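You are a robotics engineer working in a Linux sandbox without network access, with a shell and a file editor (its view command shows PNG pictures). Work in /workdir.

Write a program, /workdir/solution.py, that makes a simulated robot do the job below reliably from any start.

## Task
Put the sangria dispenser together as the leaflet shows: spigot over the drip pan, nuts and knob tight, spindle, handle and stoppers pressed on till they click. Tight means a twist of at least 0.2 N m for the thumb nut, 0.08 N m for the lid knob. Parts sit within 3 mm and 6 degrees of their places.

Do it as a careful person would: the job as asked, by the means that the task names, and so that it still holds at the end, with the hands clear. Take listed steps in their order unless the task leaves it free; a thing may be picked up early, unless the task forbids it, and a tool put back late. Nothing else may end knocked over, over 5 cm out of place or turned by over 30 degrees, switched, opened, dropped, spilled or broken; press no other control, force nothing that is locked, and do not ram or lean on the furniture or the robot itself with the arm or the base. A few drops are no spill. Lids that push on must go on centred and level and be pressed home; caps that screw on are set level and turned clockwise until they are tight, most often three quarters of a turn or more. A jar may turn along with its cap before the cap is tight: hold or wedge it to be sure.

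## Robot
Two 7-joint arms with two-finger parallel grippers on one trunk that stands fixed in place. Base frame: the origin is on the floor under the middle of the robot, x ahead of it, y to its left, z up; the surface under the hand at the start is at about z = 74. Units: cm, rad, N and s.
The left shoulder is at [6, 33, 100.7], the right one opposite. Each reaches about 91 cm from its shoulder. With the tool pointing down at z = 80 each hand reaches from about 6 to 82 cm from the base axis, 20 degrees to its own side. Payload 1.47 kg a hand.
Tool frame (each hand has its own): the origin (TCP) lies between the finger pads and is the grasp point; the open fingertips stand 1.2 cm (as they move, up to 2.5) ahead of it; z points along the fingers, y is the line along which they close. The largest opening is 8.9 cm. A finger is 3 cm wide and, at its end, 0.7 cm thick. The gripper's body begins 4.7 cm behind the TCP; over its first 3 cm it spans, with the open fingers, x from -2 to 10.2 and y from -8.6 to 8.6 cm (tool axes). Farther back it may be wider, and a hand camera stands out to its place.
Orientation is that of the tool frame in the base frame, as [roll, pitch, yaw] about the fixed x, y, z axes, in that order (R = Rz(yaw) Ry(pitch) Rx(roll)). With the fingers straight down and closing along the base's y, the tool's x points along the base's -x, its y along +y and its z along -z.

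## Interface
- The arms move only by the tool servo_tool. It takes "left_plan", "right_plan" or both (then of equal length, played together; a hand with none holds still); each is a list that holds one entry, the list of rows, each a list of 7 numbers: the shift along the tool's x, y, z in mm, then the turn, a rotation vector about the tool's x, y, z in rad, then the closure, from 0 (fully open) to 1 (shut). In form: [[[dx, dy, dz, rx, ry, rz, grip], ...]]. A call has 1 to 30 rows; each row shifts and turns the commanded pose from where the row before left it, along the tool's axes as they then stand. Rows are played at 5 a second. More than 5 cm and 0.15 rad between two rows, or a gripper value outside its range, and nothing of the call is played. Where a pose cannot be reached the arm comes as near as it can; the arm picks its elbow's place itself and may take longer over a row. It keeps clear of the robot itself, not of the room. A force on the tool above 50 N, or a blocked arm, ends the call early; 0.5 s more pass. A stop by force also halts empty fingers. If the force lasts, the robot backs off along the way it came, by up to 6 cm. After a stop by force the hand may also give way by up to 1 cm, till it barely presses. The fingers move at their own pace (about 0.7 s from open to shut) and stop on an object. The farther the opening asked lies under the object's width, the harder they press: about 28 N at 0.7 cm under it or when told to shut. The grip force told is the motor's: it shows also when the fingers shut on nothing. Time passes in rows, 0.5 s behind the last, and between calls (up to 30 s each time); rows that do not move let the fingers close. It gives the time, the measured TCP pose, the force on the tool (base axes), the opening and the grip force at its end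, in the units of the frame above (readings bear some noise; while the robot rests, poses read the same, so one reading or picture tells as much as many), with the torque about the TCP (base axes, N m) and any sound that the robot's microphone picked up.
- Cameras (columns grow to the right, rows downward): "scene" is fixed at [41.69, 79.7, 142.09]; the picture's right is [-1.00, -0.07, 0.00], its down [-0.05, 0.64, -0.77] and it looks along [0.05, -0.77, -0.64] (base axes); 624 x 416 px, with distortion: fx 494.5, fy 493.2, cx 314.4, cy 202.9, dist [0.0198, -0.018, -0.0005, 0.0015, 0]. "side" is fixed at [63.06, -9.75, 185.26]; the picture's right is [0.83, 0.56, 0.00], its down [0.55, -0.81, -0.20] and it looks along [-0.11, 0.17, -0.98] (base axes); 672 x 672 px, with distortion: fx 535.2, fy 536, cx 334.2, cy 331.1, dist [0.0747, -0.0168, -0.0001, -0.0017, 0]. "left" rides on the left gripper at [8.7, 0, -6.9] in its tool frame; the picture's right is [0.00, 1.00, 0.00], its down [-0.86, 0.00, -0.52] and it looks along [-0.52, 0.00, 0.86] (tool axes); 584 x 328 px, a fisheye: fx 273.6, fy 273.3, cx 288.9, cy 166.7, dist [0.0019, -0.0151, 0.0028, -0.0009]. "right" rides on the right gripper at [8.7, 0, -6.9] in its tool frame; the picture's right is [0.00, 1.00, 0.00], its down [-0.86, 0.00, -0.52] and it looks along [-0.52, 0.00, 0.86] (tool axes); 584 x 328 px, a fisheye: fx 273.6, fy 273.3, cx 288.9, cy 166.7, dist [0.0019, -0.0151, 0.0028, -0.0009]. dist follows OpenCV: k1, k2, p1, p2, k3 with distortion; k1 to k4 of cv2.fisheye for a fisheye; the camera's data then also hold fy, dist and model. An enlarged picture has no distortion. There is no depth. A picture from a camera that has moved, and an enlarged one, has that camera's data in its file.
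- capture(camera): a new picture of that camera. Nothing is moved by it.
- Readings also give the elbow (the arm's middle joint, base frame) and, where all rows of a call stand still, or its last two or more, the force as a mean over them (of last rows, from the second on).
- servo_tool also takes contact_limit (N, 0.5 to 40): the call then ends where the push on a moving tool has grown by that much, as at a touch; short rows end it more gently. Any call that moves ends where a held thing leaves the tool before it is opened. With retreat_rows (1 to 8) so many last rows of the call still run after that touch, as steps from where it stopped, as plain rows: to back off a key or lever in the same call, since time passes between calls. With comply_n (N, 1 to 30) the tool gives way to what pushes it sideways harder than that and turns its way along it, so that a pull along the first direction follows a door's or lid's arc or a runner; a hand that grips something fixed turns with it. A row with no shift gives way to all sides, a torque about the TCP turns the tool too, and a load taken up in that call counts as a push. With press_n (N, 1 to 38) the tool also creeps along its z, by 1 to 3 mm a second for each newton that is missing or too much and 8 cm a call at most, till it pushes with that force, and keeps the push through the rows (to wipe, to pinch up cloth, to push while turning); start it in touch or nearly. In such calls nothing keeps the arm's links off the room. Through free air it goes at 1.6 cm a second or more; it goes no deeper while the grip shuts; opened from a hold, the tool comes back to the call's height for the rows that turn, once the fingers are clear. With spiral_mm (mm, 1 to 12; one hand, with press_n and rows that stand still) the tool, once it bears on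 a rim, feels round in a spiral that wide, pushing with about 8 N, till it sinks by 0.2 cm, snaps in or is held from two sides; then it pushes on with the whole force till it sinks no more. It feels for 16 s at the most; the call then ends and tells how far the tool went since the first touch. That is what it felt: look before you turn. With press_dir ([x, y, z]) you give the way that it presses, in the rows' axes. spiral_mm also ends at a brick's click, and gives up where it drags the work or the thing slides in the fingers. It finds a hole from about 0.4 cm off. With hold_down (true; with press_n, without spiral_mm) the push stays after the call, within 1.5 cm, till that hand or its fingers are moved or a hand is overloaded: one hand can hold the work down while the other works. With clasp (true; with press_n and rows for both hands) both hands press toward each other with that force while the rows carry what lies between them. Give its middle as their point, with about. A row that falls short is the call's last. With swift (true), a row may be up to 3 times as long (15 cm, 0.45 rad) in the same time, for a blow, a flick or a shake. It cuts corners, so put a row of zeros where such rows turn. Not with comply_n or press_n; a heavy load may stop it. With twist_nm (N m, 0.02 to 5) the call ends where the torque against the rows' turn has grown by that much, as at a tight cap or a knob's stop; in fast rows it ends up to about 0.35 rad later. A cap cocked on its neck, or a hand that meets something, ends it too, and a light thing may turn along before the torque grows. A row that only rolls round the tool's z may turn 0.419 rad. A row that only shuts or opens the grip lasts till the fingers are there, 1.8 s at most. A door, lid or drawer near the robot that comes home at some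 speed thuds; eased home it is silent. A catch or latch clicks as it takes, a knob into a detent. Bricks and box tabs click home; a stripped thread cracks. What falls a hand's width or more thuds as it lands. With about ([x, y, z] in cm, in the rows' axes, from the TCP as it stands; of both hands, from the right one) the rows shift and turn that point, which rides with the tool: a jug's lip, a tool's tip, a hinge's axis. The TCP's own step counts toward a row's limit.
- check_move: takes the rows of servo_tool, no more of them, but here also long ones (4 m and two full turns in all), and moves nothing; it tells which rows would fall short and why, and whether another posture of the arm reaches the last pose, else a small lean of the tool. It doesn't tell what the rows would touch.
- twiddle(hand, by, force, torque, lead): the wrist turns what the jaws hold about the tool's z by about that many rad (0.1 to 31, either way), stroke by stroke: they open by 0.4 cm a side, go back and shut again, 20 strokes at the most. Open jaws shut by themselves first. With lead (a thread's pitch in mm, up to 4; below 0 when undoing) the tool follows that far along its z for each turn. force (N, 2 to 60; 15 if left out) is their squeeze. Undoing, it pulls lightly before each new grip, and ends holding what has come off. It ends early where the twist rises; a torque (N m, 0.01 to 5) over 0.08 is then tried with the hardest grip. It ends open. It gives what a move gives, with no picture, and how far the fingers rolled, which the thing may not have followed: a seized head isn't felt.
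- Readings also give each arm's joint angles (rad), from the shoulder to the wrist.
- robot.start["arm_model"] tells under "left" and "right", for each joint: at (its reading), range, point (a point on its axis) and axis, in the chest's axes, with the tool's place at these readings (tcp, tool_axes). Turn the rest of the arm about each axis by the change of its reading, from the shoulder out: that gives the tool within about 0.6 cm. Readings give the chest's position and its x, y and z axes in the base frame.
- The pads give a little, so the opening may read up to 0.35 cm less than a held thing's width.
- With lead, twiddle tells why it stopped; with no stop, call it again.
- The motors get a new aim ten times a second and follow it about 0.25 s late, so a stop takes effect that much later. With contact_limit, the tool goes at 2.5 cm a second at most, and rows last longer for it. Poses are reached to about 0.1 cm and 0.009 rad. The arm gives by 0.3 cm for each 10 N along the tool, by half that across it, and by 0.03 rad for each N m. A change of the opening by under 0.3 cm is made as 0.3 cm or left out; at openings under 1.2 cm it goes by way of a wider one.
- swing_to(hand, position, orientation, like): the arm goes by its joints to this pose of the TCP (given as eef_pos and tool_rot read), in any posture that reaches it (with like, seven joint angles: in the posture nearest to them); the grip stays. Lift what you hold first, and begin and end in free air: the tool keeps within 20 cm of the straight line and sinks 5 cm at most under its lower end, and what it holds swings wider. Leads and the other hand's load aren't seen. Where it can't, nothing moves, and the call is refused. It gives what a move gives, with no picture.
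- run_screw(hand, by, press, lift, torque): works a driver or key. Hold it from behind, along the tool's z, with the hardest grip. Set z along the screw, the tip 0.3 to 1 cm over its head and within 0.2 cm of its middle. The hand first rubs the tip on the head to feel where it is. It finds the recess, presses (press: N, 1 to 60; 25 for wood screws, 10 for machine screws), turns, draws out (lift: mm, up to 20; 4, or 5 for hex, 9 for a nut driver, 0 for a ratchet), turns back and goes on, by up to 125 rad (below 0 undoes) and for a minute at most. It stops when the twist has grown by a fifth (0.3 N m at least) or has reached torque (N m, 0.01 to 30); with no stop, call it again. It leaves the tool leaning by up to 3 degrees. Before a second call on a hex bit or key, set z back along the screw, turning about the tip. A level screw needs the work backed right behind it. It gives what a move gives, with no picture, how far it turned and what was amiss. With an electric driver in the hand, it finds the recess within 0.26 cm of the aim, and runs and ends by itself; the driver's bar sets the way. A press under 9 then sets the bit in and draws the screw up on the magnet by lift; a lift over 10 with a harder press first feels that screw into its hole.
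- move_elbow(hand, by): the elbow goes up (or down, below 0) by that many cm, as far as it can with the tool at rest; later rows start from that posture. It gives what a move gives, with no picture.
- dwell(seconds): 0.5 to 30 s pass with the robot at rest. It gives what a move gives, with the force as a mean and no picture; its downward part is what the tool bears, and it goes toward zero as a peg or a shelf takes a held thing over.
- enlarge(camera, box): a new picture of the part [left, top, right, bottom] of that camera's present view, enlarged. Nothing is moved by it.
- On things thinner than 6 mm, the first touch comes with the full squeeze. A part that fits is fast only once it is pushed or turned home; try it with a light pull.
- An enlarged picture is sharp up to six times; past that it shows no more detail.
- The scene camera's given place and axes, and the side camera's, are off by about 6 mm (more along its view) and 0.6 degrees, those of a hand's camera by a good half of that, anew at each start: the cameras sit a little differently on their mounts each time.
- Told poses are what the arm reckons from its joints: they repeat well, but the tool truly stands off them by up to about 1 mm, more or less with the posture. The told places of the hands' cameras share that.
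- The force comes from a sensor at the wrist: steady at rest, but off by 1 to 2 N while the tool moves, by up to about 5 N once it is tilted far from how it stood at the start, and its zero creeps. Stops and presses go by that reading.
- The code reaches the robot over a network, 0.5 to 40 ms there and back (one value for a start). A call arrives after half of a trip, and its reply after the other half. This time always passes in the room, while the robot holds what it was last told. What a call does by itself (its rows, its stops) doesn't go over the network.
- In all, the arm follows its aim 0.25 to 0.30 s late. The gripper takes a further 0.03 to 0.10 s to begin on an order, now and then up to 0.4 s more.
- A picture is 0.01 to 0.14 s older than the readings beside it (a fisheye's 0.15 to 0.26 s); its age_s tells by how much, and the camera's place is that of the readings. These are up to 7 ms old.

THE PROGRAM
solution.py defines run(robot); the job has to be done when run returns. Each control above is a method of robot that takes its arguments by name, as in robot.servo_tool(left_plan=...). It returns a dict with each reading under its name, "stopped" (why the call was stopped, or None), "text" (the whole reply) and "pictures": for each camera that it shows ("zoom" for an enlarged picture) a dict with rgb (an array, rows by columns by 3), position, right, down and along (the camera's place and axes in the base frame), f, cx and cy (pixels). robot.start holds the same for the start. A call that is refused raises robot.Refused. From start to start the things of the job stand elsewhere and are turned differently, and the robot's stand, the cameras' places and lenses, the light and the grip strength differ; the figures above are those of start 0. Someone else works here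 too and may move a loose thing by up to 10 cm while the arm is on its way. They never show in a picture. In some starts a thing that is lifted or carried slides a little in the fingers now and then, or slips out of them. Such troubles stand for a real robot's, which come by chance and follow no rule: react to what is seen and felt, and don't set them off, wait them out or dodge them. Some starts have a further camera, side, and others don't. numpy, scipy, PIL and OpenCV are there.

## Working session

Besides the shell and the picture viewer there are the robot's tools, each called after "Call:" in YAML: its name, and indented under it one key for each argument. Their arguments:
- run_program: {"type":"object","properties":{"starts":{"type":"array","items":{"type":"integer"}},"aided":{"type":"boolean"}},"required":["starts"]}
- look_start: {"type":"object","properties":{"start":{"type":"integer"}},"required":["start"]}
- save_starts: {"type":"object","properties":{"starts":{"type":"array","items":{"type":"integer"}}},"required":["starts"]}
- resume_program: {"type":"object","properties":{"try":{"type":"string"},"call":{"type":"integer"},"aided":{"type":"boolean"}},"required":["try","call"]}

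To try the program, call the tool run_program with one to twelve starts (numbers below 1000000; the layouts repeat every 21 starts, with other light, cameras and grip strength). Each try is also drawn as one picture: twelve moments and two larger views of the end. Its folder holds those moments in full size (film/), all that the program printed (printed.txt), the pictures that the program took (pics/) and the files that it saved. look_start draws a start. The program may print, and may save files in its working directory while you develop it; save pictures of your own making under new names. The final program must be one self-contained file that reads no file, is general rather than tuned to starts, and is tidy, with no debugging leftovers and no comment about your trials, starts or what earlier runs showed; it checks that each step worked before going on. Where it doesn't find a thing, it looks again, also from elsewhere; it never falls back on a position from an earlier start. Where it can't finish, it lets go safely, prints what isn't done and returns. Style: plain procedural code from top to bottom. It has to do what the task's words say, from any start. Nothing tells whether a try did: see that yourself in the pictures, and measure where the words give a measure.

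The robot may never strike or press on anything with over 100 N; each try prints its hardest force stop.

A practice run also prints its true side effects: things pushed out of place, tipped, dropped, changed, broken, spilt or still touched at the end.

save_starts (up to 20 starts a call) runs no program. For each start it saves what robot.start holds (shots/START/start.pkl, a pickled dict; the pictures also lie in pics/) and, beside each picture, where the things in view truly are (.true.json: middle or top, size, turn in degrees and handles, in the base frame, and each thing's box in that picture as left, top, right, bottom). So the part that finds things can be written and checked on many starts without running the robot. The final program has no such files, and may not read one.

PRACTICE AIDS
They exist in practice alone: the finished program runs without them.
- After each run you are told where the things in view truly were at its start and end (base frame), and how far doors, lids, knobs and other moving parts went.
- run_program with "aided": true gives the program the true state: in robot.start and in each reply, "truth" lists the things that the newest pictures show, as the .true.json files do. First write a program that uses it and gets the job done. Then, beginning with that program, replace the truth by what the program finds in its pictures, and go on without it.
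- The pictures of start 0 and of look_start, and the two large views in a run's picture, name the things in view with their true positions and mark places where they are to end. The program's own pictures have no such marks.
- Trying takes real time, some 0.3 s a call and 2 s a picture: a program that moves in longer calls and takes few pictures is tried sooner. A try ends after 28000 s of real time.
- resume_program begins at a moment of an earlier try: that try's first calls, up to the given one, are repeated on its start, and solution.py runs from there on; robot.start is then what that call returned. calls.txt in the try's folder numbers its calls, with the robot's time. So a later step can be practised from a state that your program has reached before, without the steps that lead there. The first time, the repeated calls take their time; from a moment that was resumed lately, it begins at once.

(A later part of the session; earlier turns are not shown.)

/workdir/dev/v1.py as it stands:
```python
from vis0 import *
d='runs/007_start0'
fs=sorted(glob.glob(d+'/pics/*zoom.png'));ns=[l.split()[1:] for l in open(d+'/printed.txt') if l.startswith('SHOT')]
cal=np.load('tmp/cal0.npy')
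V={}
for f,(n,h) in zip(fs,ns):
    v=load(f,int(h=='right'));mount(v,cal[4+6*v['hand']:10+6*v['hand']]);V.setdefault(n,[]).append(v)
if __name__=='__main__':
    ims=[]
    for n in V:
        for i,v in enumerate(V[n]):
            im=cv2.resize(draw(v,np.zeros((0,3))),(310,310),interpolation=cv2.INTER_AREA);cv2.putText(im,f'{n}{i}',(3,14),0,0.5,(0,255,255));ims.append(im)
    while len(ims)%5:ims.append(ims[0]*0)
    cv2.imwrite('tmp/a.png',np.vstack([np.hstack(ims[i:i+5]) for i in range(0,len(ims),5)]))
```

```bash
cd /workdir; for n in 3; do echo == $n; awk '/STEP 6/{f=1} f' runs/020_start$n/log.txt | cut -c1-200 | grep -v '^  ' ; done; for n in 18; do echo == $n; awk '/STEP 0/{f=1} f' runs/020_start$n/log.txt | cut -c1-170 | grep -v '^  ' ; done
```

```text
== 3
375/225 STEP 6 nut cpu 94 10:32:08
375/225 JOB nut -> base left cost 0.542 tilt 0.000 lean 0.000 [ 36.246 -28.561  74.   ] [51.415 -0.737 86.7  ]
387/231 refit nut 0.530 True [ 0.002 -0.005 -0.   ] [-0.  0.  0.]
393/234 take nut left False 2.72 2.750 [ 0.039 -0.012 -0.041]
399/239 refit nut 0.530 True [-0.064 -0.12   0.085] [-0. -0.  0.]
399/239 refit nut 0.720 True [-0.241  0.176 -0.281] [ 0.017  0.011 -0.   ]
399/240 refit base 0.720 True [-0.143 -0.134 -0.   ] [-0.     0.    -0.002]
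406/243 sink nut [0.079 0.014 1.405] [0.  0.4 0.7]
412/245 sink nut [-0.238  0.007  0.534] [0.2 0.3 0.8]
414/246 stroke 2.903 False 2.903 [ 0.167 -0.001  0.569] [-2.9  3.2  4.1] [-0.07  0.09  0.02] 2.68
426/253 stroke 5.296 False 8.199 [ 0.104 -0.02  -0.141] [0.  2.4 6. ] [-0.12  0.    0.02] 2.72
436/258 stroke 5.403 False 13.602 [ 0.002 -0.    -0.191] [0.5 1.7 4.6] [-0.19  0.01  0.03] 2.68
446/263 stroke 5.403 False 19.005 [ 0.061 -0.01  -0.161] [1.3 1.7 4.4] [-0.14 -0.02  0.02] 2.72
456/268 stroke 5.405 False 24.409 [ 0.     0.005 -0.231] [2.5 1.  3.1] [-0.1   0.07  0.02] 2.76
468/275 stroke 5.301 False 29.710 [-0.01   0.002 -0.271] [-1.9  2.5  5.9] [-0.09  0.08  0.01] 2.76
478/280 stroke 5.306 False 35.016 [-0.045  0.011 -0.191] [-0.8  3.4  5.2] [-0.12  0.01  0.03] 2.79
496/287 stroke 5.291 False 40.306 [-0.192  0.036 -0.451] [-2.7  3.6  5.8] [0.04 0.08 0.27] 2.72
505/294 stroke 0.064 True 40.370 [ 0.144  0.108 -0.011] [1.2 0.3 0. ] [-0.15 -0.03 -0.03] 2.72
508/299 refit base 0.670 True [ 0.042 -0.024  0.   ] [0.    0.    0.002]
508/299 check nut 0.460 [-0.    -0.     0.007]
508/299 STEP 7 nut cpu 97 10:37:20
508/299 JOB nut -> base right cost 0.587 tilt 0.000 lean 0.000 [ 54.185 -20.791  74.   ] [50.884 12.298 86.7  ]
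519/304 refit nut 0.530 True [ 0.068 -0.123 -0.   ] [ 0. -0. -0.]
525/308 take nut right False 2.72 2.750 [ 0.015 -0.031  0.029]
530/313 refit nut 0.560 True [-0.049  0.045 -0.018] [-0.  0. -0.]
530/313 refit nut 0.710 True [-0.124 -0.148 -0.159] [-0.019  0.021 -0.001]
530/314 refit base 0.750 True [0.054 0.063 0.   ] [ 0.     0.    -0.001]
538/320 sink nut [ 0.008 -0.074  1.431] [-0.6 -1.2 -0.1]
543/322 sink nut [-0.064 -0.19   0.63 ] [ 0.1 -0.4  0.3]
545/323 stroke 2.803 False 2.803 [0.108 0.123 0.499] [-2.6 -1.2  4.6] [-0.07 -0.1   0.02] 2.72
556/329 stroke 5.206 False 8.009 [ 0.044 -0.018 -0.211] [-2.5 -1.   4.1] [0.06 0.05 0.04] 2.72
567/336 stroke 5.201 False 13.211 [ 0.002 -0.029 -0.171] [-3.  -2.2  5. ] [-0.04 -0.09  0.03] 2.68
578/342 stroke 5.305 False 18.516 [ 0.031  0.005 -0.021] [-4.6 -3.   6.3] [ 0.08 -0.11  0.02] 2.68
589/348 stroke 5.294 False 23.811 [ 0.005 -0.027 -0.161] [-2.3  0.6  4.9] [ 0.04 -0.12  0.04] 2.68
601/355 stroke 5.300 False 29.111 [ 0.003  0.056 -0.131] [-0.2  0.8  3.9] [-0.06 -0.11  0.05] 2.72
612/362 stroke 5.300 False 34.411 [-0.009  0.018 -0.161] [-1.1  0.7  3.3] [ 0.11 -0.2   0.05] 2.68
620/368 stroke 1.583 False 35.995 [-0.004  0.129 -0.021] [-0.5  0.6  3.7] [ 0.11 -0.06  0.02] 2.72
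632/375 stroke 2.717 True 38.712 [ 0.078  0.045 -0.161] [-1.2 -0.5 -0.1] [ 0.11 -0.13 -0.16] 2.68
637/380 stroke 0.072 True 38.784 [-0.001 -0.068  0.029] [ 0.2 -0.4  0.7] [ 0.08  0.04 -0.18] 2.72
640/385 refit base 0.670 True [0.015 0.048 0.   ] [-0.    -0.    -0.002]
640/385 check nut 0.510 [-0.    -0.     0.028]
== 18
164/78 STEP 0 base cpu 75 10:25:37
164/78 JOB blue stopper -> None right cost 2.689 tilt 0.000 lean 0.000 [41.42  -2.101 74.   ] [ 52.811 -25.821  74.   ]
176/82 refit blue stopper 0.770 True [ 0.052  0.073 -0.   ] [-0.  0.  0.]
182/85 take blue stopper right False 4.33 4.400 [-0.023 -0.045 -0.026]
187/90 refit blue stopper 0.550 True [0.    0.008 0.035] [-0.  0. -0.]
187/90 refit blue stopper 0.660 False [-0.086  0.003 -0.069] [ 0.005  0.033 -0.   ]
194/96 sink blue stopper [ 0.036 -0.007  0.066] [ 0.1 -0.2  0.2]
197/100 refit blue stopper 0.810 True [ 0.047 -0.066 -0.   ] [0. 0. 0.]
197/100 check blue stopper 0.810 [-0.    -0.    -0.007]
197/100 JOB nut -> None right cost 1.828 tilt 0.000 lean 0.000 [ 40.086 -11.735  74.   ] [38.811 10.179 74.   ]
206/104 refit nut 0.560 True [ 0.119 -0.041 -0.   ] [ 0. -0. -0.]
214/110 take nut right False 2.73 2.750 [ 0.016  0.002 -0.061]
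218/114 refit nut 0.520 True [ 0.103 -0.028  0.081] [-0. -0.  0.]
218/114 refit nut 0.710 True [-0.087 -0.274 -0.241] [-0.028 -0.009 -0.002]
224/117 sink nut [ 0.097  0.049 -0.188] [-0.3 -0.5  0.4]
228/121 refit nut 0.560 True [ 0.158  0.203 -0.   ] [ 0. -0.  0.]
228/121 check nut 0.570 [-0.    -0.    -0.019]
228/121 JOB base -> None left cost 0.277 tilt None lean 0.000 [59.897 -3.888 74.   ] [52.653 -3.888 74.   ]
238/129 refit base 0.780 True [-0.127  0.088 -0.   ] [-0.  0. -0.]
246/133 take base left False 1.32 1.300 [-0.097 -0.109 -0.086]
248/134 TROUBLE the base slipped out of the fingers
262/146 confirm base [56.486 -3.561] 2 [([56.5, -3.6], [-0.0, 0.0], 0.65, 0.75), ([56.6, -2.7], [-0.0, 0.0], 0.37, 0.42), ([55.2, -3.5], [-0.0, 0.0], 0.36, 0.41)]
262/146 JOB base -> None left cost 0.275 tilt None lean 0.000 [56.503 -3.557 74.   ] [52.653 -3.888 74.   ]
268/151 refit base 0.770 True [-0.039 -0.041 -0.   ] [-0.     0.    -0.001]
274/155 take base left False 1.32 1.300 [-0.022 -0.101 -0.026]
280/161 refit base 0.700 True [-0.118  0.02  -0.   ] [ 0. -0. -0.]
280/161 check base 0.770 [ 0.     0.    -0.206]
280/161 JOB grate -> None right cost 2.617 tilt 0.000 lean 0.000 [ 53.861 -17.687  74.   ] [ 45.211 -37.421  74.   ]
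293/167 refit grate 0.690 True [ 0.044  0.122 -0.   ] [-0.    -0.     0.003]
301/171 take grate right False 4.81 4.800 [ 0.033 -0.045 -0.038]
306/176 refit grate 0.590 True [0.047 0.047 0.025] [-0. -0.  0.]
306/176 refit grate 0.800 True [-0.079  0.139 -0.128] [ 0.004 -0.007  0.001]
311/179 sink grate [ 0.104 -0.038 -0.063] [-0.2 -0.3 -0.5]
314/183 refit grate 0.710 True [ 0.175 -0.118 -0.   ] [ 0.    -0.     0.008]
314/183 check grate 0.710 [-0.    0.   -0.02]
314/183 STEP 10 grate cpu 98 10:29:49
314/183 JOB grate -> pan right cost 1.001 tilt 0.000 lean 0.000 [ 45.386 -37.539  74.   ] [ 41.499 -22.556  74.2  ]
318/187 refit grate 0.700 True [ 0.012 -0.01  -0.   ] [-0. -0. -0.]
327/193 take grate right False 4.81 4.800 [ 0.023 -0.049  0.052]
332/198 refit grate 0.710 True [ 0.07   0.027 -0.024] [-0. -0. -0.]
332/198 refit grate 0.810 False [-0.019  0.123 -0.108] [0.003 0.002 0.001]
332/199 refit pan 0.640 True [-0.052  0.018 -0.   ] [ 0.    -0.    -0.015]
339/205 sink grate [0.073 0.071 1.426] [ 0.2 -0.6  0.2]
343/209 sink grate [-0.187 -0.079  1.446] [ 0.1 -0.4  0.1]
347/213 sink grate [0.033 0.111 1.446] [ 0.  -0.5  0. ]
350/215 sink grate [ 0.053 -0.138  1.426] [ 0.1 -0.4  0.2]
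354/219 sink grate [-0.116  0.179  1.446] [ 0.2 -0.4  0.2]
358/223 sink grate [0.253 0.062 1.436] [-0.1 -0.3  0.7]
360/226 refit grate 0.630 True [-0.024 -0.009 -0.189] [ 0.  0. -0.]
360/226 refit grate 0.820 True [-0.063  0.149  0.045] [-0.001  0.004 -0.001]
360/227 refit pan 0.620 True [ 0.113  0.055 -0.   ] [ 0.     0.    -0.013]
365/230 sink grate [0.013 0.026 1.271] [ 0.3 -0.3  0.4]
370/234 sink grate [-0.073 -0.083  1.291] [ 0.1 -0.5 -0.1]
374/238 sink grate [0.066 0.227 1.231] [-0.4 -0.5 -0.4]
379/242 sink grate [ 0.158 -0.179  1.281] [0.  0.1 0.3]
384/246 sink grate [-0.004  0.077  0.481] [ 0.  -0.4  0.1]
388/251 refit pan 0.730 True [ 0.037  0.056 -0.   ] [-0.     0.    -0.001]
388/251 check grate 0.830 [ 0.     0.    -0.008]
388/251 STEP 11 pan cpu 100 10:31:48
388/251 JOB pan -> base left cost 0.815 tilt 0.000 lean 0.000 [ 41.598 -22.427  74.   ] [45.251 -3.213 75.293]
400/258 refit pan 0.620 True [-0.185  0.05  -0.   ] [-0.    -0.    -0.007]
400/258 refit grate 0.680 True [ 0.04   0.013 -0.   ] [0.    0.    0.007]
407/263 take pan left True 4.81 3.850 [-0.068  0.011 -0.576]
410/265 TROUBLE the fingers missed the pan
429/280 confirm pan [ 41.543 -22.557] 2 [([41.6, -22.5], [-0.0, -0.0], 0.52, 0.63), ([41.2, -21.3], [-0.0, 0.0], 0.39, 0.49), ([42.1, -24.1], [-0.0, -0.0], 0.35, 0.48)]
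429/280 JOB pan -> base left cost 0.815 tilt 0.000 lean 0.000 [ 41.599 -22.516  74.   ] [45.251 -3.213 75.293]
442/287 refit pan 0.620 True [ 0.097  0.319 -0.   ] [-0.     0.    -0.002]
442/287 refit grate 0.660 True [-0.004 -0.006 -0.   ] [ 0.     0.    -0.003]
455/293 take pan left False 3.93 3.850 [ 0.022 -0.027 -0.086]
460/298 refit pan 0.560 True [-0.001 -0.037  0.07 ] [-0.  0. -0.]
460/298 refit pan 0.600 False [-0.378  0.076 -0.338] [ 0.027  0.036 -0.017]
460/299 refit base 0.550 True [ 0.076  0.22  -0.   ] [0.    0.    0.015]
468/305 sink pan [ 0.142 -0.031  0.717] [-0.4  0.4  1.6]
484/307 sink pan [ 0.31  -0.491  0.157] [-0.8  0.4  1.2]
487/312 refit base 0.600 True [ 0.148 -0.236 -0.   ] [ 0.     0.    -0.014]
487/312 check pan 0.730 [ 0.    -0.    -0.199]
487/312 STEP 19 knob cpu 105 10:34:12
487/312 JOB lid -> None right cost 1.872 tilt 0.000 lean 0.600 [ 87.399 -19.233  74.   ] [ 43.124 -21.508  74.   ]
498/319 refit lid 0.490 True [ 0.13   0.045 -0.   ] [-0.  0.  0.]
507/325 take lid right False 0.76 0.800 [0.089 0.04  0.026]
514/331 refit lid 0.930 True [ 0.078  0.045 -0.207] [-0. -0. -0.]
514/331 refit lid 0.960 False [ 0.011 -0.014 -0.009] [-0.006  0.001  0.   ]
522/337 sink lid [ 0.049 -0.009 -0.127] [ 0.3 -0.7  0.1]
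525/341 refit lid 0.550 True [ 0.07   0.015 -0.   ] [-0.  0.  0.]
525/341 check lid 0.650 [-0.    -0.    -0.479]
525/341 JOB knob -> lid left cost 0.721 tilt 0.000 lean 0.000 [76.633 31.246 74.   ] [ 43.194 -21.494  75.8  ]
535/346 refit knob 0.440 True [ 0.337 -0.082 -0.   ] [-0. -0.  0.]
541/350 take knob left False 3.15 3.150 [ 0.039  0.032 -0.032]
549/356 refit knob 0.450 True [-0.074 -0.042  0.152] [ 0. -0.  0.]
549/356 refit knob 0.550 False [-0.129  0.185 -0.337] [-0.013  0.02  -0.002]
549/357 refit lid 0.510 True [ 0.002 -0.053 -0.   ] [-0. -0. -0.]
558/363 sink knob [ 0.049 -0.061  1.262] [-0.1 -0.4  0.6]
562/365 sink knob [ 0.218 -0.186  0.542] [-1.5  2.1  9.1]
567/366 stroke 2.698 False 2.698 [0.086 0.073 0.272] [-1.5  1.9  9.3] [0.11 0.07 0.03] 3.15
583/372 stroke 5.102 False 7.800 [ 0.063 -0.204 -0.088] [-1.3  1.   9.8] [-0.02 -0.01  0.02] 3.15
601/380 stroke 5.199 False 13.000 [ 0.001 -0.202 -0.068] [-1.   1.1  9.2] [-0.05  0.04  0.03] 3.15
618/388 stroke 5.194 False 18.194 [ 0.161 -0.221 -0.078] [-2.4  2.6 11.4] [-0.04 -0.03  0.03] 3.19
628/394 stroke 0.736 True 18.930 [ 0.    -0.2    0.012] [-0.2  0.1  1.1] [ 0.09 -0.11  0.01] 3.15
633/399 stroke 0.360 True 19.290 [ 0.07  -0.18   0.022] [-1.3  0.8  1.7] [-0.05 -0.13  0.01] 3.15
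636/404 refit lid 0.510 True [ 0.617 -0.652 -0.   ] [-0. -0. -0.]
636/404 check knob 0.420 [-0.    -0.     0.005]
```

```bash
cd /workdir; ls runs/020_start3 | head -30; sed -n '375,381p' runs/020_start3/trace.txt | cut -c1-520; sed -n '394p;399p' runs/020_start18/trace.txt | cut -c1-520; sed -n '259,262p' runs/020_start12/calls.txt | cut -c1-300
```

```text
calls.txt
end.pkl
film
film.png
log.txt
pics
printed.txt
s1.pkl
s2.pkl
s3.pkl
s4.pkl
s5.pkl
s6.pkl
s7.pkl
solution.py
trace.txt
375 632.4 servo r 30 {'twist_nm': 0.3, 'press_n': 5.0, 'press_dir': [0.01899885685396713, -0.008590996944058543, 0.9997825954725105]} e[51.05, 12.34, 89.47] t[-3.142, -0.026, 1.004] w[-1.2, -0.5, -0.1] t[0.11, -0.13, -0.16] w2.68 | stopped in row 24 (right hand): the torque grew by the amount asked; the commanded pose is now the measured one
376 633.3 servo r 1  e[51.05, 12.34, 89.47] t[3.142, -0.026, 1.012] w[-0.4, -0.5, -0.3] t[0.09, -0.05, 0.01] w3.64 | 
377 634.7 servo r 4  e[51.07, 12.38, 89.49] t[3.117, -0.002, 2.616] w[-0.6, 0.0, 0.2] t[0.04, -0.08, 0.0] w3.64 | 
378 635.5 servo r 1  e[50.99, 12.24, 89.68] t[3.117, -0.002, 2.611] w[-0.5, -0.5, 0.1] t[0.1, -0.07, 0.0] w3.64 | 
379 636.4 servo r 1  e[51.0, 12.25, 89.69] t[3.117, -0.002, 2.611] w[-0.5, -0.3, 0.4] t[0.21, -0.14, -0.02] w2.72 | 
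380 637.3 servo r 30 {'twist_nm': 0.3, 'press_n': 5.0, 'press_dir': [-0.00199999866666705, -0.024590125550634896, 0.9996956165407236]} e[51.01, 12.25, 89.66] t[3.12, 0.0, 2.539] w[0.2, -0.4, 0.7] t[0.08, 0.04, -0.18] w2.72 | stopped in row 3 (right hand): the torque grew by the amount asked; the commanded pose is now the measured one
381 638.3 servo r 1  e[51.0, 12.25, 89.65] t[3.121, -0.002, 2.548] w[-0.5, -0.3, 0.0] t[0.07, -0.05, 0.01] w3.64 | 
394 627.6 servo l 30 {'twist_nm': 0.13, 'press_n': 10, 'press_dir': [0.0019999986666666154, 0.010592434315769849, 0.9999418984824066]} e[43.57, -22.21, 79.87] t[-3.133, 0.007, 0.823] w[-0.2, 0.1, 1.1] t[0.09, -0.11, 0.01] w3.15 | stopped in row 7 (left hand): the torque grew by the amount asked; the commanded pose is now the measured one
399 632.9 servo l 30 {'twist_nm': 0.13, 'press_n': 10, 'press_dir': [2.463307335887066e-16, 0.009592506472733419, 0.9999539908513644]} e[43.64, -22.29, 79.88] t[-3.129, 0.007, 1.562] w[-1.3, 0.8, 1.7] t[-0.05, -0.13, 0.01] w3.15 | stopped in row 4 (left hand): the torque grew by the amount asked; the commanded pose is now the measured one
259 421.1 s servo_tool
260 421.9 s servo_tool
261 422.8 s servo_tool
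262 423.6 s servo_tool
```

```bash
cd /workdir; for n in 10 0; do echo == $n; awk '/STEP /{f=1} f' runs/020_start$n/log.txt | cut -c1-150 | grep -v '^  ' ; done
```

```text
== 10
122/60 STEP 10 grate cpu 68 10:24:22
122/60 JOB grate -> None right cost 2.732 tilt 0.000 lean 0.000 [ 45.555 -29.168  74.   ] [56.611 -3.458 74.   ]
133/64 refit grate 0.750 True [0.073 0.283 0.   ] [ 0.     0.    -0.001]
142/70 take grate right False 4.79 4.800 [ 0.033 -0.019  0.032]
148/75 refit grate 0.670 True [-0.036 -0.037 -0.013] [0. 0. 0.]
148/75 refit grate 0.810 True [ 0.027 -0.025  0.024] [0.009 0.001 0.004]
153/78 sink grate [ 0.052 -0.017 -0.079] [0.6 0.2 0.1]
156/82 refit grate 0.680 True [ 0.179 -0.115 -0.   ] [-0.    -0.     0.001]
156/82 check grate 0.680 [-0.     0.    -0.003]
156/82 JOB grate -> pan left cost 1.080 tilt 0.000 lean 0.080 [56.79  -3.573 74.   ] [ 24.853 -24.603  74.2  ]
166/89 refit grate 0.640 True [ 0.105 -0.004 -0.   ] [-0.     0.    -0.006]
176/95 take grate left False 4.79 4.800 [ 0.025 -0.036 -0.018]
184/100 refit grate 0.600 True [ 0.024 -0.022 -0.172] [-0.  0. -0.]
184/100 refit grate 0.610 False [ 0.091 -0.203  0.185] [-0.002 -0.029  0.015]
184/101 refit pan 0.650 True [ 0.135  0.112 -0.   ] [0.    0.    0.001]
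189/104 sink grate [-0.017 -0.08   1.228] [ 0.3 -0.5  0.7]
194/108 sink grate [-0.157 -0.23   1.228] [ 0.5 -0.5  0.2]
199/112 sink grate [0.077 0.125 0.418] [ 0.1 -0.2  0.3]
202/117 refit pan 0.660 True [ 0.228  0.116 -0.   ] [-0.     0.    -0.002]
202/117 check grate 0.670 [-0.     0.    -0.001]
202/117 STEP 11 pan cpu 72 10:26:39
202/117 JOB pan -> base left cost 0.841 tilt 0.000 lean 0.000 [ 25.216 -24.375  74.   ] [27.348 -7.853 75.2  ]
208/121 refit pan 0.660 True [-0.217 -0.054 -0.   ] [0. 0. 0.]
208/121 refit grate 0.750 True [ 0.009 -0.005 -0.   ] [-0.    -0.     0.001]
214/124 take pan left True 4.73 3.850 [ 0.05   0.034 -0.136]
216/126 TROUBLE the fingers missed the pan
228/138 confirm pan [ 24.868 -24.747] 2 [([25.0, -24.6], [0.0, -0.0], 0.61, 0.71), ([25.7, -24.0], [-0.0, -0.0], 0.45, 0.61), ([23.9, -25.8], [0.0, -0
228/138 JOB pan -> base left cost 0.839 tilt 0.000 lean 0.000 [ 25.047 -24.6    74.   ] [27.348 -7.853 75.2  ]
233/142 refit pan 0.660 True [0.01  0.222 0.   ] [-0.  0.  0.]
233/142 refit grate 0.750 True [-0.003  0.006 -0.   ] [ 0. -0.  0.]
246/147 take pan left False 3.93 3.850 [ 0.062  0.134 -0.196]
251/152 refit pan 0.610 True [-0.004  0.024 -0.154] [-0. -0. -0.]
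251/152 refit pan 0.670 False [-0.149 -0.062 -0.085] [-0.011 -0.033  0.008]
251/153 refit base 0.800 True [ 0.082  0.101 -0.   ] [0. 0. 0.]
256/156 sink pan [ 0.062 -0.078  0.543] [0.7 0.  0.3]
275/158 sink pan [-0.055 -0.143  0.007] [ 0.6 -0.3  1.2]
278/163 refit base 0.620 True [ 0.103 -0.036 -0.   ] [ 0.     0.    -0.007]
278/163 check pan 0.640 [ 0.    -0.    -0.028]
278/163 STEP 15 ice tube cpu 76 10:28:59
278/163 JOB ice tube -> None right cost 3.224 tilt 0.000 lean 0.000 [ 37.451 -39.361  74.   ] [56.211 -1.858 74.   ]
299/169 refit ice tube 0.790 True [ 0.057  0.103 -0.   ] [ 0. -0.  0.]
306/172 take ice tube right False 4.35 4.400 [ 0.034  0.004 -0.006]
310/176 refit ice tube 0.560 True [ 0.011 -0.02   0.165] [ 0.  0. -0.]
310/176 refit ice tube 0.850 True [-0.198 -0.05  -0.114] [ 0.004  0.008 -0.001]
317/182 sink ice tube [0.086 0.    0.09 ] [0.6 0.2 0.5]
321/186 refit ice tube 0.800 True [ 0.08   0.077 -0.   ] [-0.  0. -0.]
321/186 check ice tube 0.800 [-0.   -0.   -0.01]
321/186 JOB ice tube -> jar left cost 1.370 tilt 0.000 lean 0.000 [56.29  -1.781 74.   ] [58.896 16.411 75.3  ]
329/191 refit ice tube 0.670 True [ 0.134 -0.05  -0.   ] [-0.  0.  0.]
335/194 take ice tube left False 4.35 4.400 [-0.004  0.002  0.034]
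337/195 TROUBLE the ice tube slipped out of the fingers
356/209 confirm ice tube [56.185 -1.709] 2 [([56.2, -1.7], [0.0, 0.0], 0.66, 0.64), ([55.0, -10.5], [0.1, 1.0], 0.27, 0.26), ([56.5, 1.7], [-0.1, -1.0
356/209 JOB ice tube -> jar left cost 1.369 tilt 0.000 lean 0.000 [56.165 -1.65  74.   ] [58.896 16.411 75.3  ]
369/215 refit ice tube 0.660 True [ 0.146 -0.104 -0.   ] [ 0. -0.  0.]
377/220 take ice tube left False 4.28 4.400 [-0.025 -0.002 -0.056]
383/225 refit ice tube 0.710 True [ 0.062  0.009 -0.033] [0. 0. 0.]
383/225 refit ice tube 0.830 False [ 0.004  0.044 -0.073] [-0.005 -0.002 -0.   ]
383/226 refit jar 0.500 True [ 0.045 -0.044 -0.   ] [0.    0.    0.001]
396/231 sink ice tube [ 0.07  -0.02  -0.043] [ 0.6 -0.1  0.2]
399/236 refit jar 0.500 True [ 0.036 -0.07   0.   ] [-0.    0.   -0.01]
399/236 check ice tube 0.630 [0.    0.    0.015]
399/236 STEP 16 basket cpu 100 10:32:19
399/236 JOB basket -> jar right cost 1.898 tilt 0.200 lean 0.080 [ 54.589 -38.832  74.   ] [59.727 10.849 75.3  ]
407/241 refit basket 0.860 True [-0.057  0.116 -0.   ] [ 0.  0. -0.]
417/247 take basket right False 4.23 4.400 [ 0.012 -0.005  0.048]
423/252 refit basket 0.530 True [-0.029 -0.004  0.099] [-0.  0.  0.]
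423/252 refit basket 0.870 True [-0.007 -0.1   -0.377] [ 0.008  0.006 -0.   ]
423/253 refit jar 0.540 True [-0.143  0.106  0.   ] [0.    0.    0.001]
438/260 sink basket [-0.011 -0.067  0.037] [ 0.  -0.5  1. ]
441/265 refit jar 0.560 True [0.017 0.021 0.   ] [ 0.     0.    -0.003]
441/265 check basket 0.820 [ 0.    -0.    -0.009]
441/265 STEP 17 blue stopper cpu 103 10:33:31
441/265 JOB blue stopper -> ice tube right cost 1.819 tilt 0.000 lean 0.900 [ 56.459 -31.83   74.   ] [58.88  16.429 86.7  ]
447/269 refit blue stopper 0.860 True [-0.067  0.064 -0.   ] [ 0. -0. -0.]
455/274 take blue stopper right False 4.23 4.400 [-0.046 -0.005  0.074]
462/279 refit blue stopper 0.880 True [-0.013 -0.002 -0.028] [0. 0. 0.]
462/279 refit blue stopper 0.890 False [ 0.012  0.007 -0.01 ] [ 0.001 -0.009  0.001]
462/280 refit ice tube 0.000 False [0. 0. 0.] [ 0.  0. -0.]
471/285 sink blue stopper [0.102 0.013 0.148] [-1.4 -0.5  3.3]
474/290 refit ice tube 0.670 True [0.053 0.009 0.   ] [-0. -0. -0.]
474/290 check blue stopper 0.820 [ 0.    -0.     0.042]
490/298 press blue stopper [ 0.157 -0.057  0.164] [ 1.2 -0.7  1.2] 1 0
493/300 STEP 18 red stopper cpu 104 10:34:41
493/300 JOB red stopper -> basket right cost 1.156 tilt 0.000 lean 0.160 [ 44.927 -39.727  74.   ] [59.595 10.975 86.7  ]
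500/305 refit red stopper 0.750 True [-0.013  0.21   0.   ] [ 0.  0. -0.]
509/311 take red stopper right False 4.28 4.400 [-0.02   0.025  0.006]
516/316 refit red stopper 0.580 True [-0.043 -0.006 -0.344] [-0. -0.  0.]
516/316 refit red stopper 0.580 False [ 0.001  0.02  -0.016] [ 0.001 -0.004  0.001]
516/317 refit basket 0.720 True [ 0.042 -0.069 -0.   ] [-0. -0.  0.]
525/321 sink red stopper [0.006 0.054 0.156] [-0.3  0.   1.3]
529/326 refit basket 0.610 True [-0.003  0.046  0.   ] [-0.  0. -0.]
529/326 check red stopper 0.640 [ 0.    -0.     0.056]
547/334 press red stopper [ 0.226 -0.332  0.254] [ 0.4 -0.3  2. ] 2 1
== 0
122/57 STEP 15 ice tube cpu 65 10:24:42
122/57 JOB ice tube -> None right cost 3.460 tilt 0.000 lean 0.000 [ 68.634 -27.144  74.   ] [ 44.088 -15.06   74.   ]
146/63 refit ice tube 0.690 True [ 0.114 -0.025 -0.   ] [-0.  0.  0.]
152/66 take ice tube right False 4.41 4.400 [ 0.052  0.041 -0.016]
158/71 refit ice tube 0.730 True [-0.044  0.076 -0.049] [-0. -0. -0.]
158/71 refit ice tube 0.850 False [-0.035 -0.073  0.011] [-0.008  0.002 -0.005]
164/75 sink ice tube [ 0.089  0.052 -0.089] [0.6 0.3 0. ]
167/79 refit ice tube 0.720 True [ 0.101 -0.065 -0.   ] [-0. -0.  0.]
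167/79 check ice tube 0.730 [-0.    -0.    -0.031]
167/79 JOB ice tube -> jar left cost 1.506 tilt 0.000 lean 0.000 [ 44.189 -15.125  74.   ] [68.768 17.613 75.3  ]
177/85 refit ice tube 0.630 True [-0.047 -0.15  -0.   ] [-0.  0. -0.]
186/90 take ice tube left False 4.29 4.400 [-0.011  0.005  0.034]
189/92 TROUBLE the ice tube slipped out of the fingers
207/105 confirm ice tube [ 43.423 -13.794] 2 [([43.5, -13.8], [0.0, 0.0], 0.65, 0.66), ([49.9, -13.3], [-1.0, 0.0], 0.22, 0.19), ([51.0, -14.0], [-1.0
207/105 JOB ice tube -> jar left cost 1.500 tilt 0.000 lean 0.000 [ 43.504 -13.79   74.   ] [68.768 17.613 75.3  ]
220/111 refit ice tube 0.650 True [-0.054 -0.101 -0.   ] [-0.  0. -0.]
229/117 take ice tube left False 4.32 4.400 [-0.029  0.069  0.004]
236/122 refit ice tube 0.530 True [-0.    -0.    -0.004] [ 0. -0. -0.]
236/122 refit ice tube 0.870 True [-0.144  0.132 -0.07 ] [0.014 0.005 0.001]
236/123 refit jar 0.550 True [ 0.015 -0.074  0.   ] [-0.     0.     0.006]
252/130 sink ice tube [ 0.063  0.018 -0.114] [-0.1  0.2  0.3]
255/135 refit jar 0.470 True [ 0.07  -0.007  0.   ] [-0.     0.     0.001]
255/135 check ice tube 0.620 [-0.     0.    -0.078]
255/135 STEP 16 basket cpu 85 10:28:21
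255/135 JOB basket -> None right cost 3.146 tilt 0.000 lean 0.000 [ 57.733 -39.058  74.   ] [ 44.088 -15.06   74.   ]
273/140 refit basket 0.710 True [-0.011  0.068 -0.   ] [0. 0. 0.]
280/143 take basket right False 4.35 4.400 [0.027 0.03  0.004]
286/148 refit basket 0.690 True [-0.051  0.089 -0.026] [-0. -0.  0.]
286/148 refit basket 0.820 True [-0.142 -0.2   -0.068] [-0.014  0.007  0.003]
293/153 sink basket [ 0.035 -0.001 -0.096] [0.6 0.5 0.8]
296/157 refit basket 0.670 True [-0.032  0.009 -0.   ] [-0. -0.  0.]
296/157 check basket 0.790 [-0.     0.    -0.239]
296/157 JOB basket -> jar left cost 1.352 tilt 0.000 lean 0.000 [ 44.056 -15.051  74.   ] [63.369 17.942 75.3  ]
307/163 refit basket 0.660 True [ 0.013 -0.074 -0.   ] [ 0. -0. -0.]
314/166 take basket left False 4.35 4.400 [-0.081  0.046  0.034]
320/171 refit basket 0.590 True [-0.007 -0.106  0.001] [-0.  0. -0.]
320/171 refit basket 0.880 True [-0.239  0.078 -0.098] [ 0.004  0.012 -0.001]
320/172 refit jar 0.520 True [-0.063 -0.015 -0.   ] [-0.  0. -0.]
334/177 sink basket [-0.049 -0.019 -0.096] [-1.1  0.8  0.6]
337/182 refit jar 0.510 True [ 0.108 -0.001  0.   ] [-0.    -0.     0.008]
337/182 check basket 0.700 [-0.     0.     0.006]
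337/182 STEP 17 blue stopper cpu 100 10:30:37
337/182 JOB blue stopper -> ice tube left cost 1.085 tilt 0.000 lean 0.000 [ 36.317 -29.67   74.   ] [68.901 17.557 86.7  ]
342/186 refit blue stopper 0.780 True [ 0.05   0.006 -0.   ] [ 0. -0. -0.]
349/189 take blue stopper left False 4.32 4.400 [ 0.038  0.019 -0.006]
354/194 refit blue stopper 0.600 True [-0.004 -0.057 -0.235] [ 0.  0. -0.]
354/194 refit blue stopper 0.720 False [-0.076  0.001 -0.027] [-0.001  0.032  0.   ]
354/195 refit ice tube 0.590 True [-0.023 -0.006 -0.   ] [ 0. -0. -0.]
361/198 sink blue stopper [ 0.053 -0.036  0.155] [-0.5  0.6  0.9]
364/203 refit ice tube 0.640 True [-0.123 -0.002  0.   ] [ 0. -0. -0.]
364/203 check blue stopper 0.780 [ 0.    -0.     0.009]
378/210 press blue stopper [ 0.145 -0.039  0.134] [-0.2  0.3  0.9] 1 0
380/212 STEP 18 red stopper cpu 101 10:31:43
380/212 JOB red stopper -> basket right cost 1.682 tilt 0.000 lean 0.450 [ 68.677 -35.104  74.   ] [63.412 17.905 86.7  ]
388/217 refit red stopper 0.570 True [-0.005 -0.033 -0.   ] [ 0. -0. -0.]
397/223 take red stopper right False 4.32 4.400 [ 0.021 -0.053  0.047]
405/228 refit red stopper 0.440 True [-0.002 -0.026  0.121] [0. 0. 0.]
405/228 refit red stopper 0.820 True [-0.099  0.057 -0.203] [-0.008 -0.001 -0.002]
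405/229 refit basket 0.750 True [-0.039  0.105 -0.   ] [-0. -0.  0.]
414/233 sink red stopper [0.037 0.066 0.049] [-0.1 -0.5  3.5]
417/238 refit basket 0.950 True [ 0.017  0.06  -0.   ] [-0. -0. -0.]
417/238 check red stopper 0.970 [-0.     0.    -0.034]
436/248 press red stopper [ 0.16  -0.09   0.154] [-1.   0.8  2.7] 2 1
437/250 STEP 19 knob cpu 102 10:33:04
437/250 JOB lid -> None right cost 1.202 tilt 0.000 lean 0.160 [ 76.855 -13.425  74.   ] [ 72.401 -24.748  74.   ]
447/256 refit lid 0.500 True [ 0.083  0.092 -0.   ] [ 0. -0.  0.]
455/262 take lid right False 0.75 0.800 [ 0.016 -0.001 -0.064]
459/266 refit lid 0.540 True [-0.001  0.184 -0.063] [0. 0. 0.]
459/266 refit lid 0.870 True [-0.085 -0.094 -0.18 ] [-0.001  0.011  0.001]
467/272 sink lid [-0.011  0.044 -0.265] [ 0.4  0.4 -0.2]
470/276 refit lid 0.470 True [ 0.022  0.056 -0.   ] [ 0. -0.  0.]
470/276 check lid 0.480 [-0.    -0.    -0.019]
470/276 JOB knob -> None left cost 1.549 tilt 0.000 lean 0.000 [63.825 38.897 74.   ] [ 44.088 -15.06   74.   ]
483/281 refit knob 0.450 True [ 0.107  0.02  -0.   ] [ 0. -0. -0.]
490/285 take knob left False 3.19 3.150 [ 0.027  0.005 -0.022]
497/291 refit knob 0.410 True [-0.105 -0.106  0.015] [ 0. -0.  0.]
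497/291 refit knob 0.560 True [-0.156  0.121 -0.147] [0.005 0.022 0.001]
503/294 sink knob [ 0.098 -0.063 -0.068] [-0.4  0.1  0.6]
506/298 refit knob 0.390 True [ 0.239 -0.047 -0.   ] [ 0. -0.  0.]
506/298 check knob 0.390 [-0.     0.    -0.006]
506/298 JOB knob -> lid right cost 0.533 tilt 0.000 lean 0.000 [ 44.327 -15.107  74.   ] [ 72.423 -24.692  75.8  ]
515/305 refit knob 0.430 True [ 0.021  0.107 -0.   ] [ 0.  0. -0.]
522/309 take knob right False 3.16 3.150 [ 0.091 -0.058 -0.012]
528/314 refit knob 0.460 True [-0.     0.067  0.038] [ 0.  0. -0.]
528/314 refit knob 0.580 False [-0.177 -0.016 -0.135] [-0.021  0.024 -0.001]
528/315 refit lid 0.530 True [ 0.024  0.041 -0.   ] [ 0. -0.  0.]
537/320 sink knob [ 0.093 -0.003  1.018] [-0.2  0.1  0. ]
556/322 sink knob [0.285 0.128 0.407] [-3.7 -1.1 13.6]
561/323 stroke 2.698 False 2.698 [ 0.059 -0.077  0.262] [0.4 0.3 8.7] [-0.29 -0.05  0.03] 3.16
580/331 stroke 5.196 False 7.894 [ 0.189  0.001 -0.148] [-2.3 -0.3 10. ] [-0.08  0.02  0.03] 3.16
596/337 stroke 5.195 False 13.089 [ 0.175 -0.049 -0.058] [-1.6 -0.4  9.5] [-0.1   0.    0.02] 3.19
614/345 stroke 5.196 False 18.285 [ 0.147  0.005 -0.138] [-1.9 -0.2  9.4] [-0.26 -0.07  0.02] 3.16
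622/350 stroke 0.513 True 18.798 [ 0.174  0.043 -0.018] [-0.6  0.3  0.9] [-0.07  0.03 -0.01] 3.19
629/357 stroke 0.368 True 19.166 [ 0.157  0.081 -0.058] [-0.1  0.   0.2] [-0.1  0.   0. ] 3.19
632/362 refit lid 0.410 True [ 0.979  0.183 -0.   ] [0. 0. 0.]
632/362 check knob 0.450 [ 0.    -0.     0.444]
632/362 STEP 20 lid cpu 111 10:37:51
632/362 JOB lid -> jar right cost 1.041 tilt 0.000 lean 0.450 [ 73.425 -24.467  74.   ] [66.157 17.731 89.2  ]
640/366 refit lid 0.440 True [ 0.17  -0.001 -0.   ] [ 0. -0. -0.]
640/366 refit knob 0.500 True [ 0.043 -0.126 -0.   ] [ 0.  0. -0.]
647/369 take lid right False 3.16 3.150 [ 0.03   0.006 -0.012]
653/374 refit lid 0.580 True [-0.013  0.015 -0.27 ] [ 0. -0. -0.]
653/374 refit lid 0.760 True [0.032 0.061 0.028] [-0.005  0.003 -0.004]
653/375 refit jar 0.550 True [ 0.006  0.064 -0.   ] [ 0.    -0.    -0.002]
662/381 sink lid [ 0.007  0.085 -0.281] [-0.5  0.   0.5]
665/386 refit jar 0.570 True [-0.082  0.054 -0.   ] [ 0.   -0.   -0.01]
665/386 check lid 0.660 [ 0.     0.    -0.469]
```

```bash
cd /workdir; sed -n '88,93p' runs/020_start0/trace.txt | cut -c1-330; echo; sed -n '193,196p' runs/020_start10/trace.txt | cut -c1-330; echo; sed -n '132,135p;155,158p' runs/020_start18/trace.txt | cut -c1-330; echo;  sed -n '260,264p' runs/020_start18/trace.txt | cut -c1-330; echo;  sed -n '122,125p' runs/020_start10/trace.txt | cut -c1-330
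```

```text
88 182.4 servo l 1  e[44.18, -15.27, 88.66] t[-3.14, 0.0, -0.783] w[-0.6, 0.2, -0.1] t[-0.03, -0.09, -0.01] w6.41 | 
89 184.0 servo l 5 {'contact_limit': 4} e[44.13, -15.28, 87.26] t[-3.14, 0.0, -0.783] w[-0.5, 0.5, -0.4] t[-0.08, -0.08, -0.02] w6.41 | 
90 185.8 servo l 1  e[44.13, -15.27, 87.26] t[-3.141, 0.0, -0.789] w[-0.5, 0.5, -0.3] t[-0.07, -0.08, -0.02] w4.29 | 
91 187.3 servo l 5  e[44.1, -15.28, 91.27] t[-3.14, 0.0, -0.789] w[-0.4, 0.7, -1.1] t[-0.12, -0.06, -0.01] w4.29 | 
92 188.6 swing l 0  e[40.94, -11.08, 105.25] t[-3.137, -0.04, -0.787] w[-0.4, 0.0, 8.2] t[-0.06, -0.14, 0.04] w0.0 | stopped (left hand): the held thing left the tool; the commanded pose is now the measured one
93 190.4 swing l 0  e[40.66, -10.74, 111.91] t[3.136, -0.199, -0.787] w[-0.4, 0.6, -0.1] t[-0.08, -0.07, 0.0] w0.0 | 

193 333.6 servo l 5 {'contact_limit': 4} e[56.42, -1.84, 87.27] t[3.136, 0.0, -0.529] w[0.4, -0.2, 0.0] t[0.05, 0.06, 0.01] w6.44 | 
194 335.3 servo l 1  e[56.42, -1.83, 87.26] t[3.135, 0.0, -0.529] w[0.5, -0.2, 0.3] t[0.06, 0.06, 0.01] w4.35 | 
195 336.8 servo l 5  e[56.39, -1.88, 91.37] t[3.135, 0.0, -0.529] w[0.3, -0.4, 0.1] t[0.06, 0.05, 0.0] w0.0 | stopped in row 5 (left hand): the held thing left the tool; the commanded pose is now the measured one
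196 338.1 swing l 0  e[55.69, -1.57, 112.16] t[3.141, -0.203, -0.391] w[0.6, -0.3, 0.1] t[0.06, 0.1, -0.02] w0.0 | 

132 244.8 servo l 5 {'contact_limit': 4} e[48.16, -3.1, 77.8] t[3.136, 0.007, -1.628] w[-0.2, -0.7, 0.5] t[0.1, -0.03, 0.0] w3.28 | 
133 245.9 servo l 1  e[48.3, -3.09, 77.93] t[3.138, 0.006, -1.625] w[2.7, -0.5, 0.6] t[0.02, -0.03, 0.08] w1.32 | 
134 248.5 servo l 15 {'contact_limit': 30} e[43.08, -3.16, 77.84] t[3.142, 0.005, -1.629] w[0.0, -0.5, 0.2] t[0.08, 0.0, 0.0] w0.0 | stopped in row 11 (left hand): the held thing left the tool; the commanded pose is now the measured one
135 250.1 swing l 0  e[50.98, 5.0, 110.71] t[3.141, -0.447, -1.178] w[-0.3, 0.0, 0.8] t[0.05, -0.02, 0.01] w0.0 | 
155 274.1 servo l 1  e[44.98, -3.0, 77.87] t[-3.138, -0.001, -1.62] w[2.4, -1.5, 0.6] t[0.54, -0.1, 0.11] w1.32 | 
156 276.2 servo l 8 {'contact_limit': 30} e[41.79, -3.08, 77.92] t[-3.126, -0.002, -1.607] w[10.1, -0.1, 0.1] t[0.11, -0.37, -0.07] w1.32 | 
157 277.6 servo l 1  e[41.79, -3.07, 77.92] t[-3.126, -0.002, -1.607] w[-0.2, -0.6, 0.2] t[0.1, -0.03, 0.0] w2.21 | 
158 278.8 servo l 3  e[41.03, -3.32, 85.79] t[3.138, 0.0, -1.616] w[-0.6, -0.3, 0.6] t[0.05, -0.09, 0.0] w2.21 | 

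260 404.1 servo l 1  e[40.43, -19.25, 78.74] t[3.142, 0.002, 0.335] w[-0.2, -0.1, 0.7] t[0.02, -0.03, 0.0] w4.81 | 
261 404.8 servo l 1  e[40.42, -19.28, 78.87] t[3.142, 0.002, 0.335] w[-0.1, -0.3, 0.5] t[0.05, -0.02, 0.0] w4.81 | 
262 405.5 servo l 1  e[40.28, -19.18, 78.75] t[3.142, 0.002, 0.335] w[0.1, -0.5, 0.5] t[0.07, 0.02, 0.01] w4.81 | 
263 407.2 servo l 5 {'contact_limit': 4} e[40.31, -19.29, 77.98] t[3.136, 0.002, 0.335] w[0.1, -0.3, 0.3] t[0.05, 0.0, 0.0] w4.81 | stopped in row 5 (left hand): the force on the tool changed by as much as was asked; the commanded pose now lies on the row's line, as far along as th
264 408.7 servo l 1  e[40.28, -19.2, 78.03] t[3.136, 0.002, 0.335] w[-0.6, 0.1, 2.3] t[0.04, -0.04, -0.01] w4.81 | 

122 211.2 servo l 8 {'contact_limit': 4} e[27.3, -22.08, 78.83] t[3.142, 0.0, -0.763] w[0.3, -0.3, 0.1] t[0.04, 0.02, 0.01] w4.73 | 
123 212.0 servo l 1  e[27.29, -22.07, 78.78] t[3.142, 0.0, -0.763] w[0.2, -0.2, 0.0] t[0.03, 0.01, 0.02] w4.73 | 
124 214.0 servo l 5 {'contact_limit': 4} e[27.28, -22.1, 77.54] t[3.142, 0.0, -0.763] w[0.3, 0.2, 0.5] t[0.01, 0.06, 0.0] w4.73 | stopped in row 5 (left hand): the force on the tool changed by as much as was asked; the commanded pose now lies on the row's line, as far along as th
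125 214.7 servo l 1  e[27.3, -22.04, 77.54] t[3.142, 0.0, -0.763] w[0.2, -0.1, 0.3] t[0.02, 0.04, 0.0] w4.73 | 
```

```bash
cd /workdir; cat dev/mock.py; cat tmp/v1.py
```

```text
exec(open('/workdir/dev/off.py').read())
def log(*a):
    if VERBOSE: print(*a)
def trace(*a): pass
def dump(*a): pass
VERBOSE=False
class Mock:
    class Refused(Exception): pass
    def __init__(s,n):
        s.start=pickle.load(open(f'/workdir/shots/{n%21}/start.pkl','rb'));s.r={k:v for k,v in s.start.items() if k!='pictures'};s.swings=0
    def put(s,h,q):
        T=links(h,q)[1];s.r[h+'_joint angles']=list(q);s.r[h+'_eef_pos']=list(T[:3,3]);s.r[h+'_tool_rot']=list(Rotation.from_matrix(T[:3,:3]).as_euler('xyz'))
    def swing_to(s,hand,position,orientation,like):
        s.r['clock']+=0.7+np.abs(np.array(like)-s.r[hand+'_joint angles']).max()/0.89;s.put(hand,np.array(like));s.swings+=1;return dict(s.r)
    def dwell(s,seconds): return dict(s.r)
def boot(n):
    robot=Mock(n);state.clear();state.update(robot=robot,read=dict(robot.start));read_arms(robot.start)
    for hand, y in zip(HANDS, (48, -48)):
        state[hand]["home"] = solve(hand, shifted(pointing(0, 0.1), [30, y, 114]))[0][0]
    return robot
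def restore(f,n):
    robot=Mock(n);state.clear();state.update(pickle.load(open(f,'rb')));state['robot']=robot;robot.r=dict(state['read']);return robot
def shots(run):
    """call number -> view, from a run's trace"""
    out={};fs=sorted(glob.glob(run+'/pics/*_zoom.png'),key=lambda f:int(os.path.basename(f).split('_')[0]))
    n=sum(l.split()[2]=='enlar' for l in open(run+'/trace.txt'));fs=fs[-n:]
    for l in open(run+'/trace.txt'):
        t=l.split()
        if t[2]=='enlar':
            f=fs[len(out)]
            out[int(t[0])]=(f,'left' if t[3]=='l' else 'right',float(l.split(' w')[-1].split()[0]))
    return out
def confirms(run,kind):
    sh=shots(run);res=[]
    for l in open(run+'/log.txt'):
        if ' confirm '+kind in l:
            c=int(l.split()[0].split('/')[1]);res.append([loadv(*sh[k]) for k in sorted(k for k in sh if k<=c)[-2:]])
    return res
def crop(v,p,size=300,r=None,draw=True):
    m,rad=extent(p);c=project(v,m[None])[0];h=int((r or rad*1.25)*v['f']/np.linalg.norm(camera(v)[:3,3]-m));c=np.clip(c,h,583-h).astype(int)
    return overlay(v,[p] if draw else [],size/(2*h),[c[0]-h,c[1]-h,c[0]+h,c[1]+h])[:size,:size]
def runof(n): return f'runs/013_start{n}' if n in (0,1,3,6,7,8,9) else f'runs/018_start{n}' if n in (14,16,17,18,19) else f'runs/015_start{n}'
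def survey_views(n,count=16):
    sh=shots(runof(n));return [loadv(*sh[k]) for k in sorted(sh)[:count]]
exec(open('dev/mock.py').read())
run=sys.argv[1];sh=shots(run)
ims=[]
for c in map(int,sys.argv[3:]):
    k=max(k for k in sh if k<=c);im=cv2.imread(sh[k][0]);im=(255*(im/255.)**0.7).astype(np.uint8);S=int(sys.argv[2]);im=cv2.resize(im,(S,S),interpolation=cv2.INTER_AREA)
    cv2.putText(im,str(k),(5,20),0,0.6,(0,255,255),2);ims.append(im)
sheet(ims,min(len(ims),1200//S))
```

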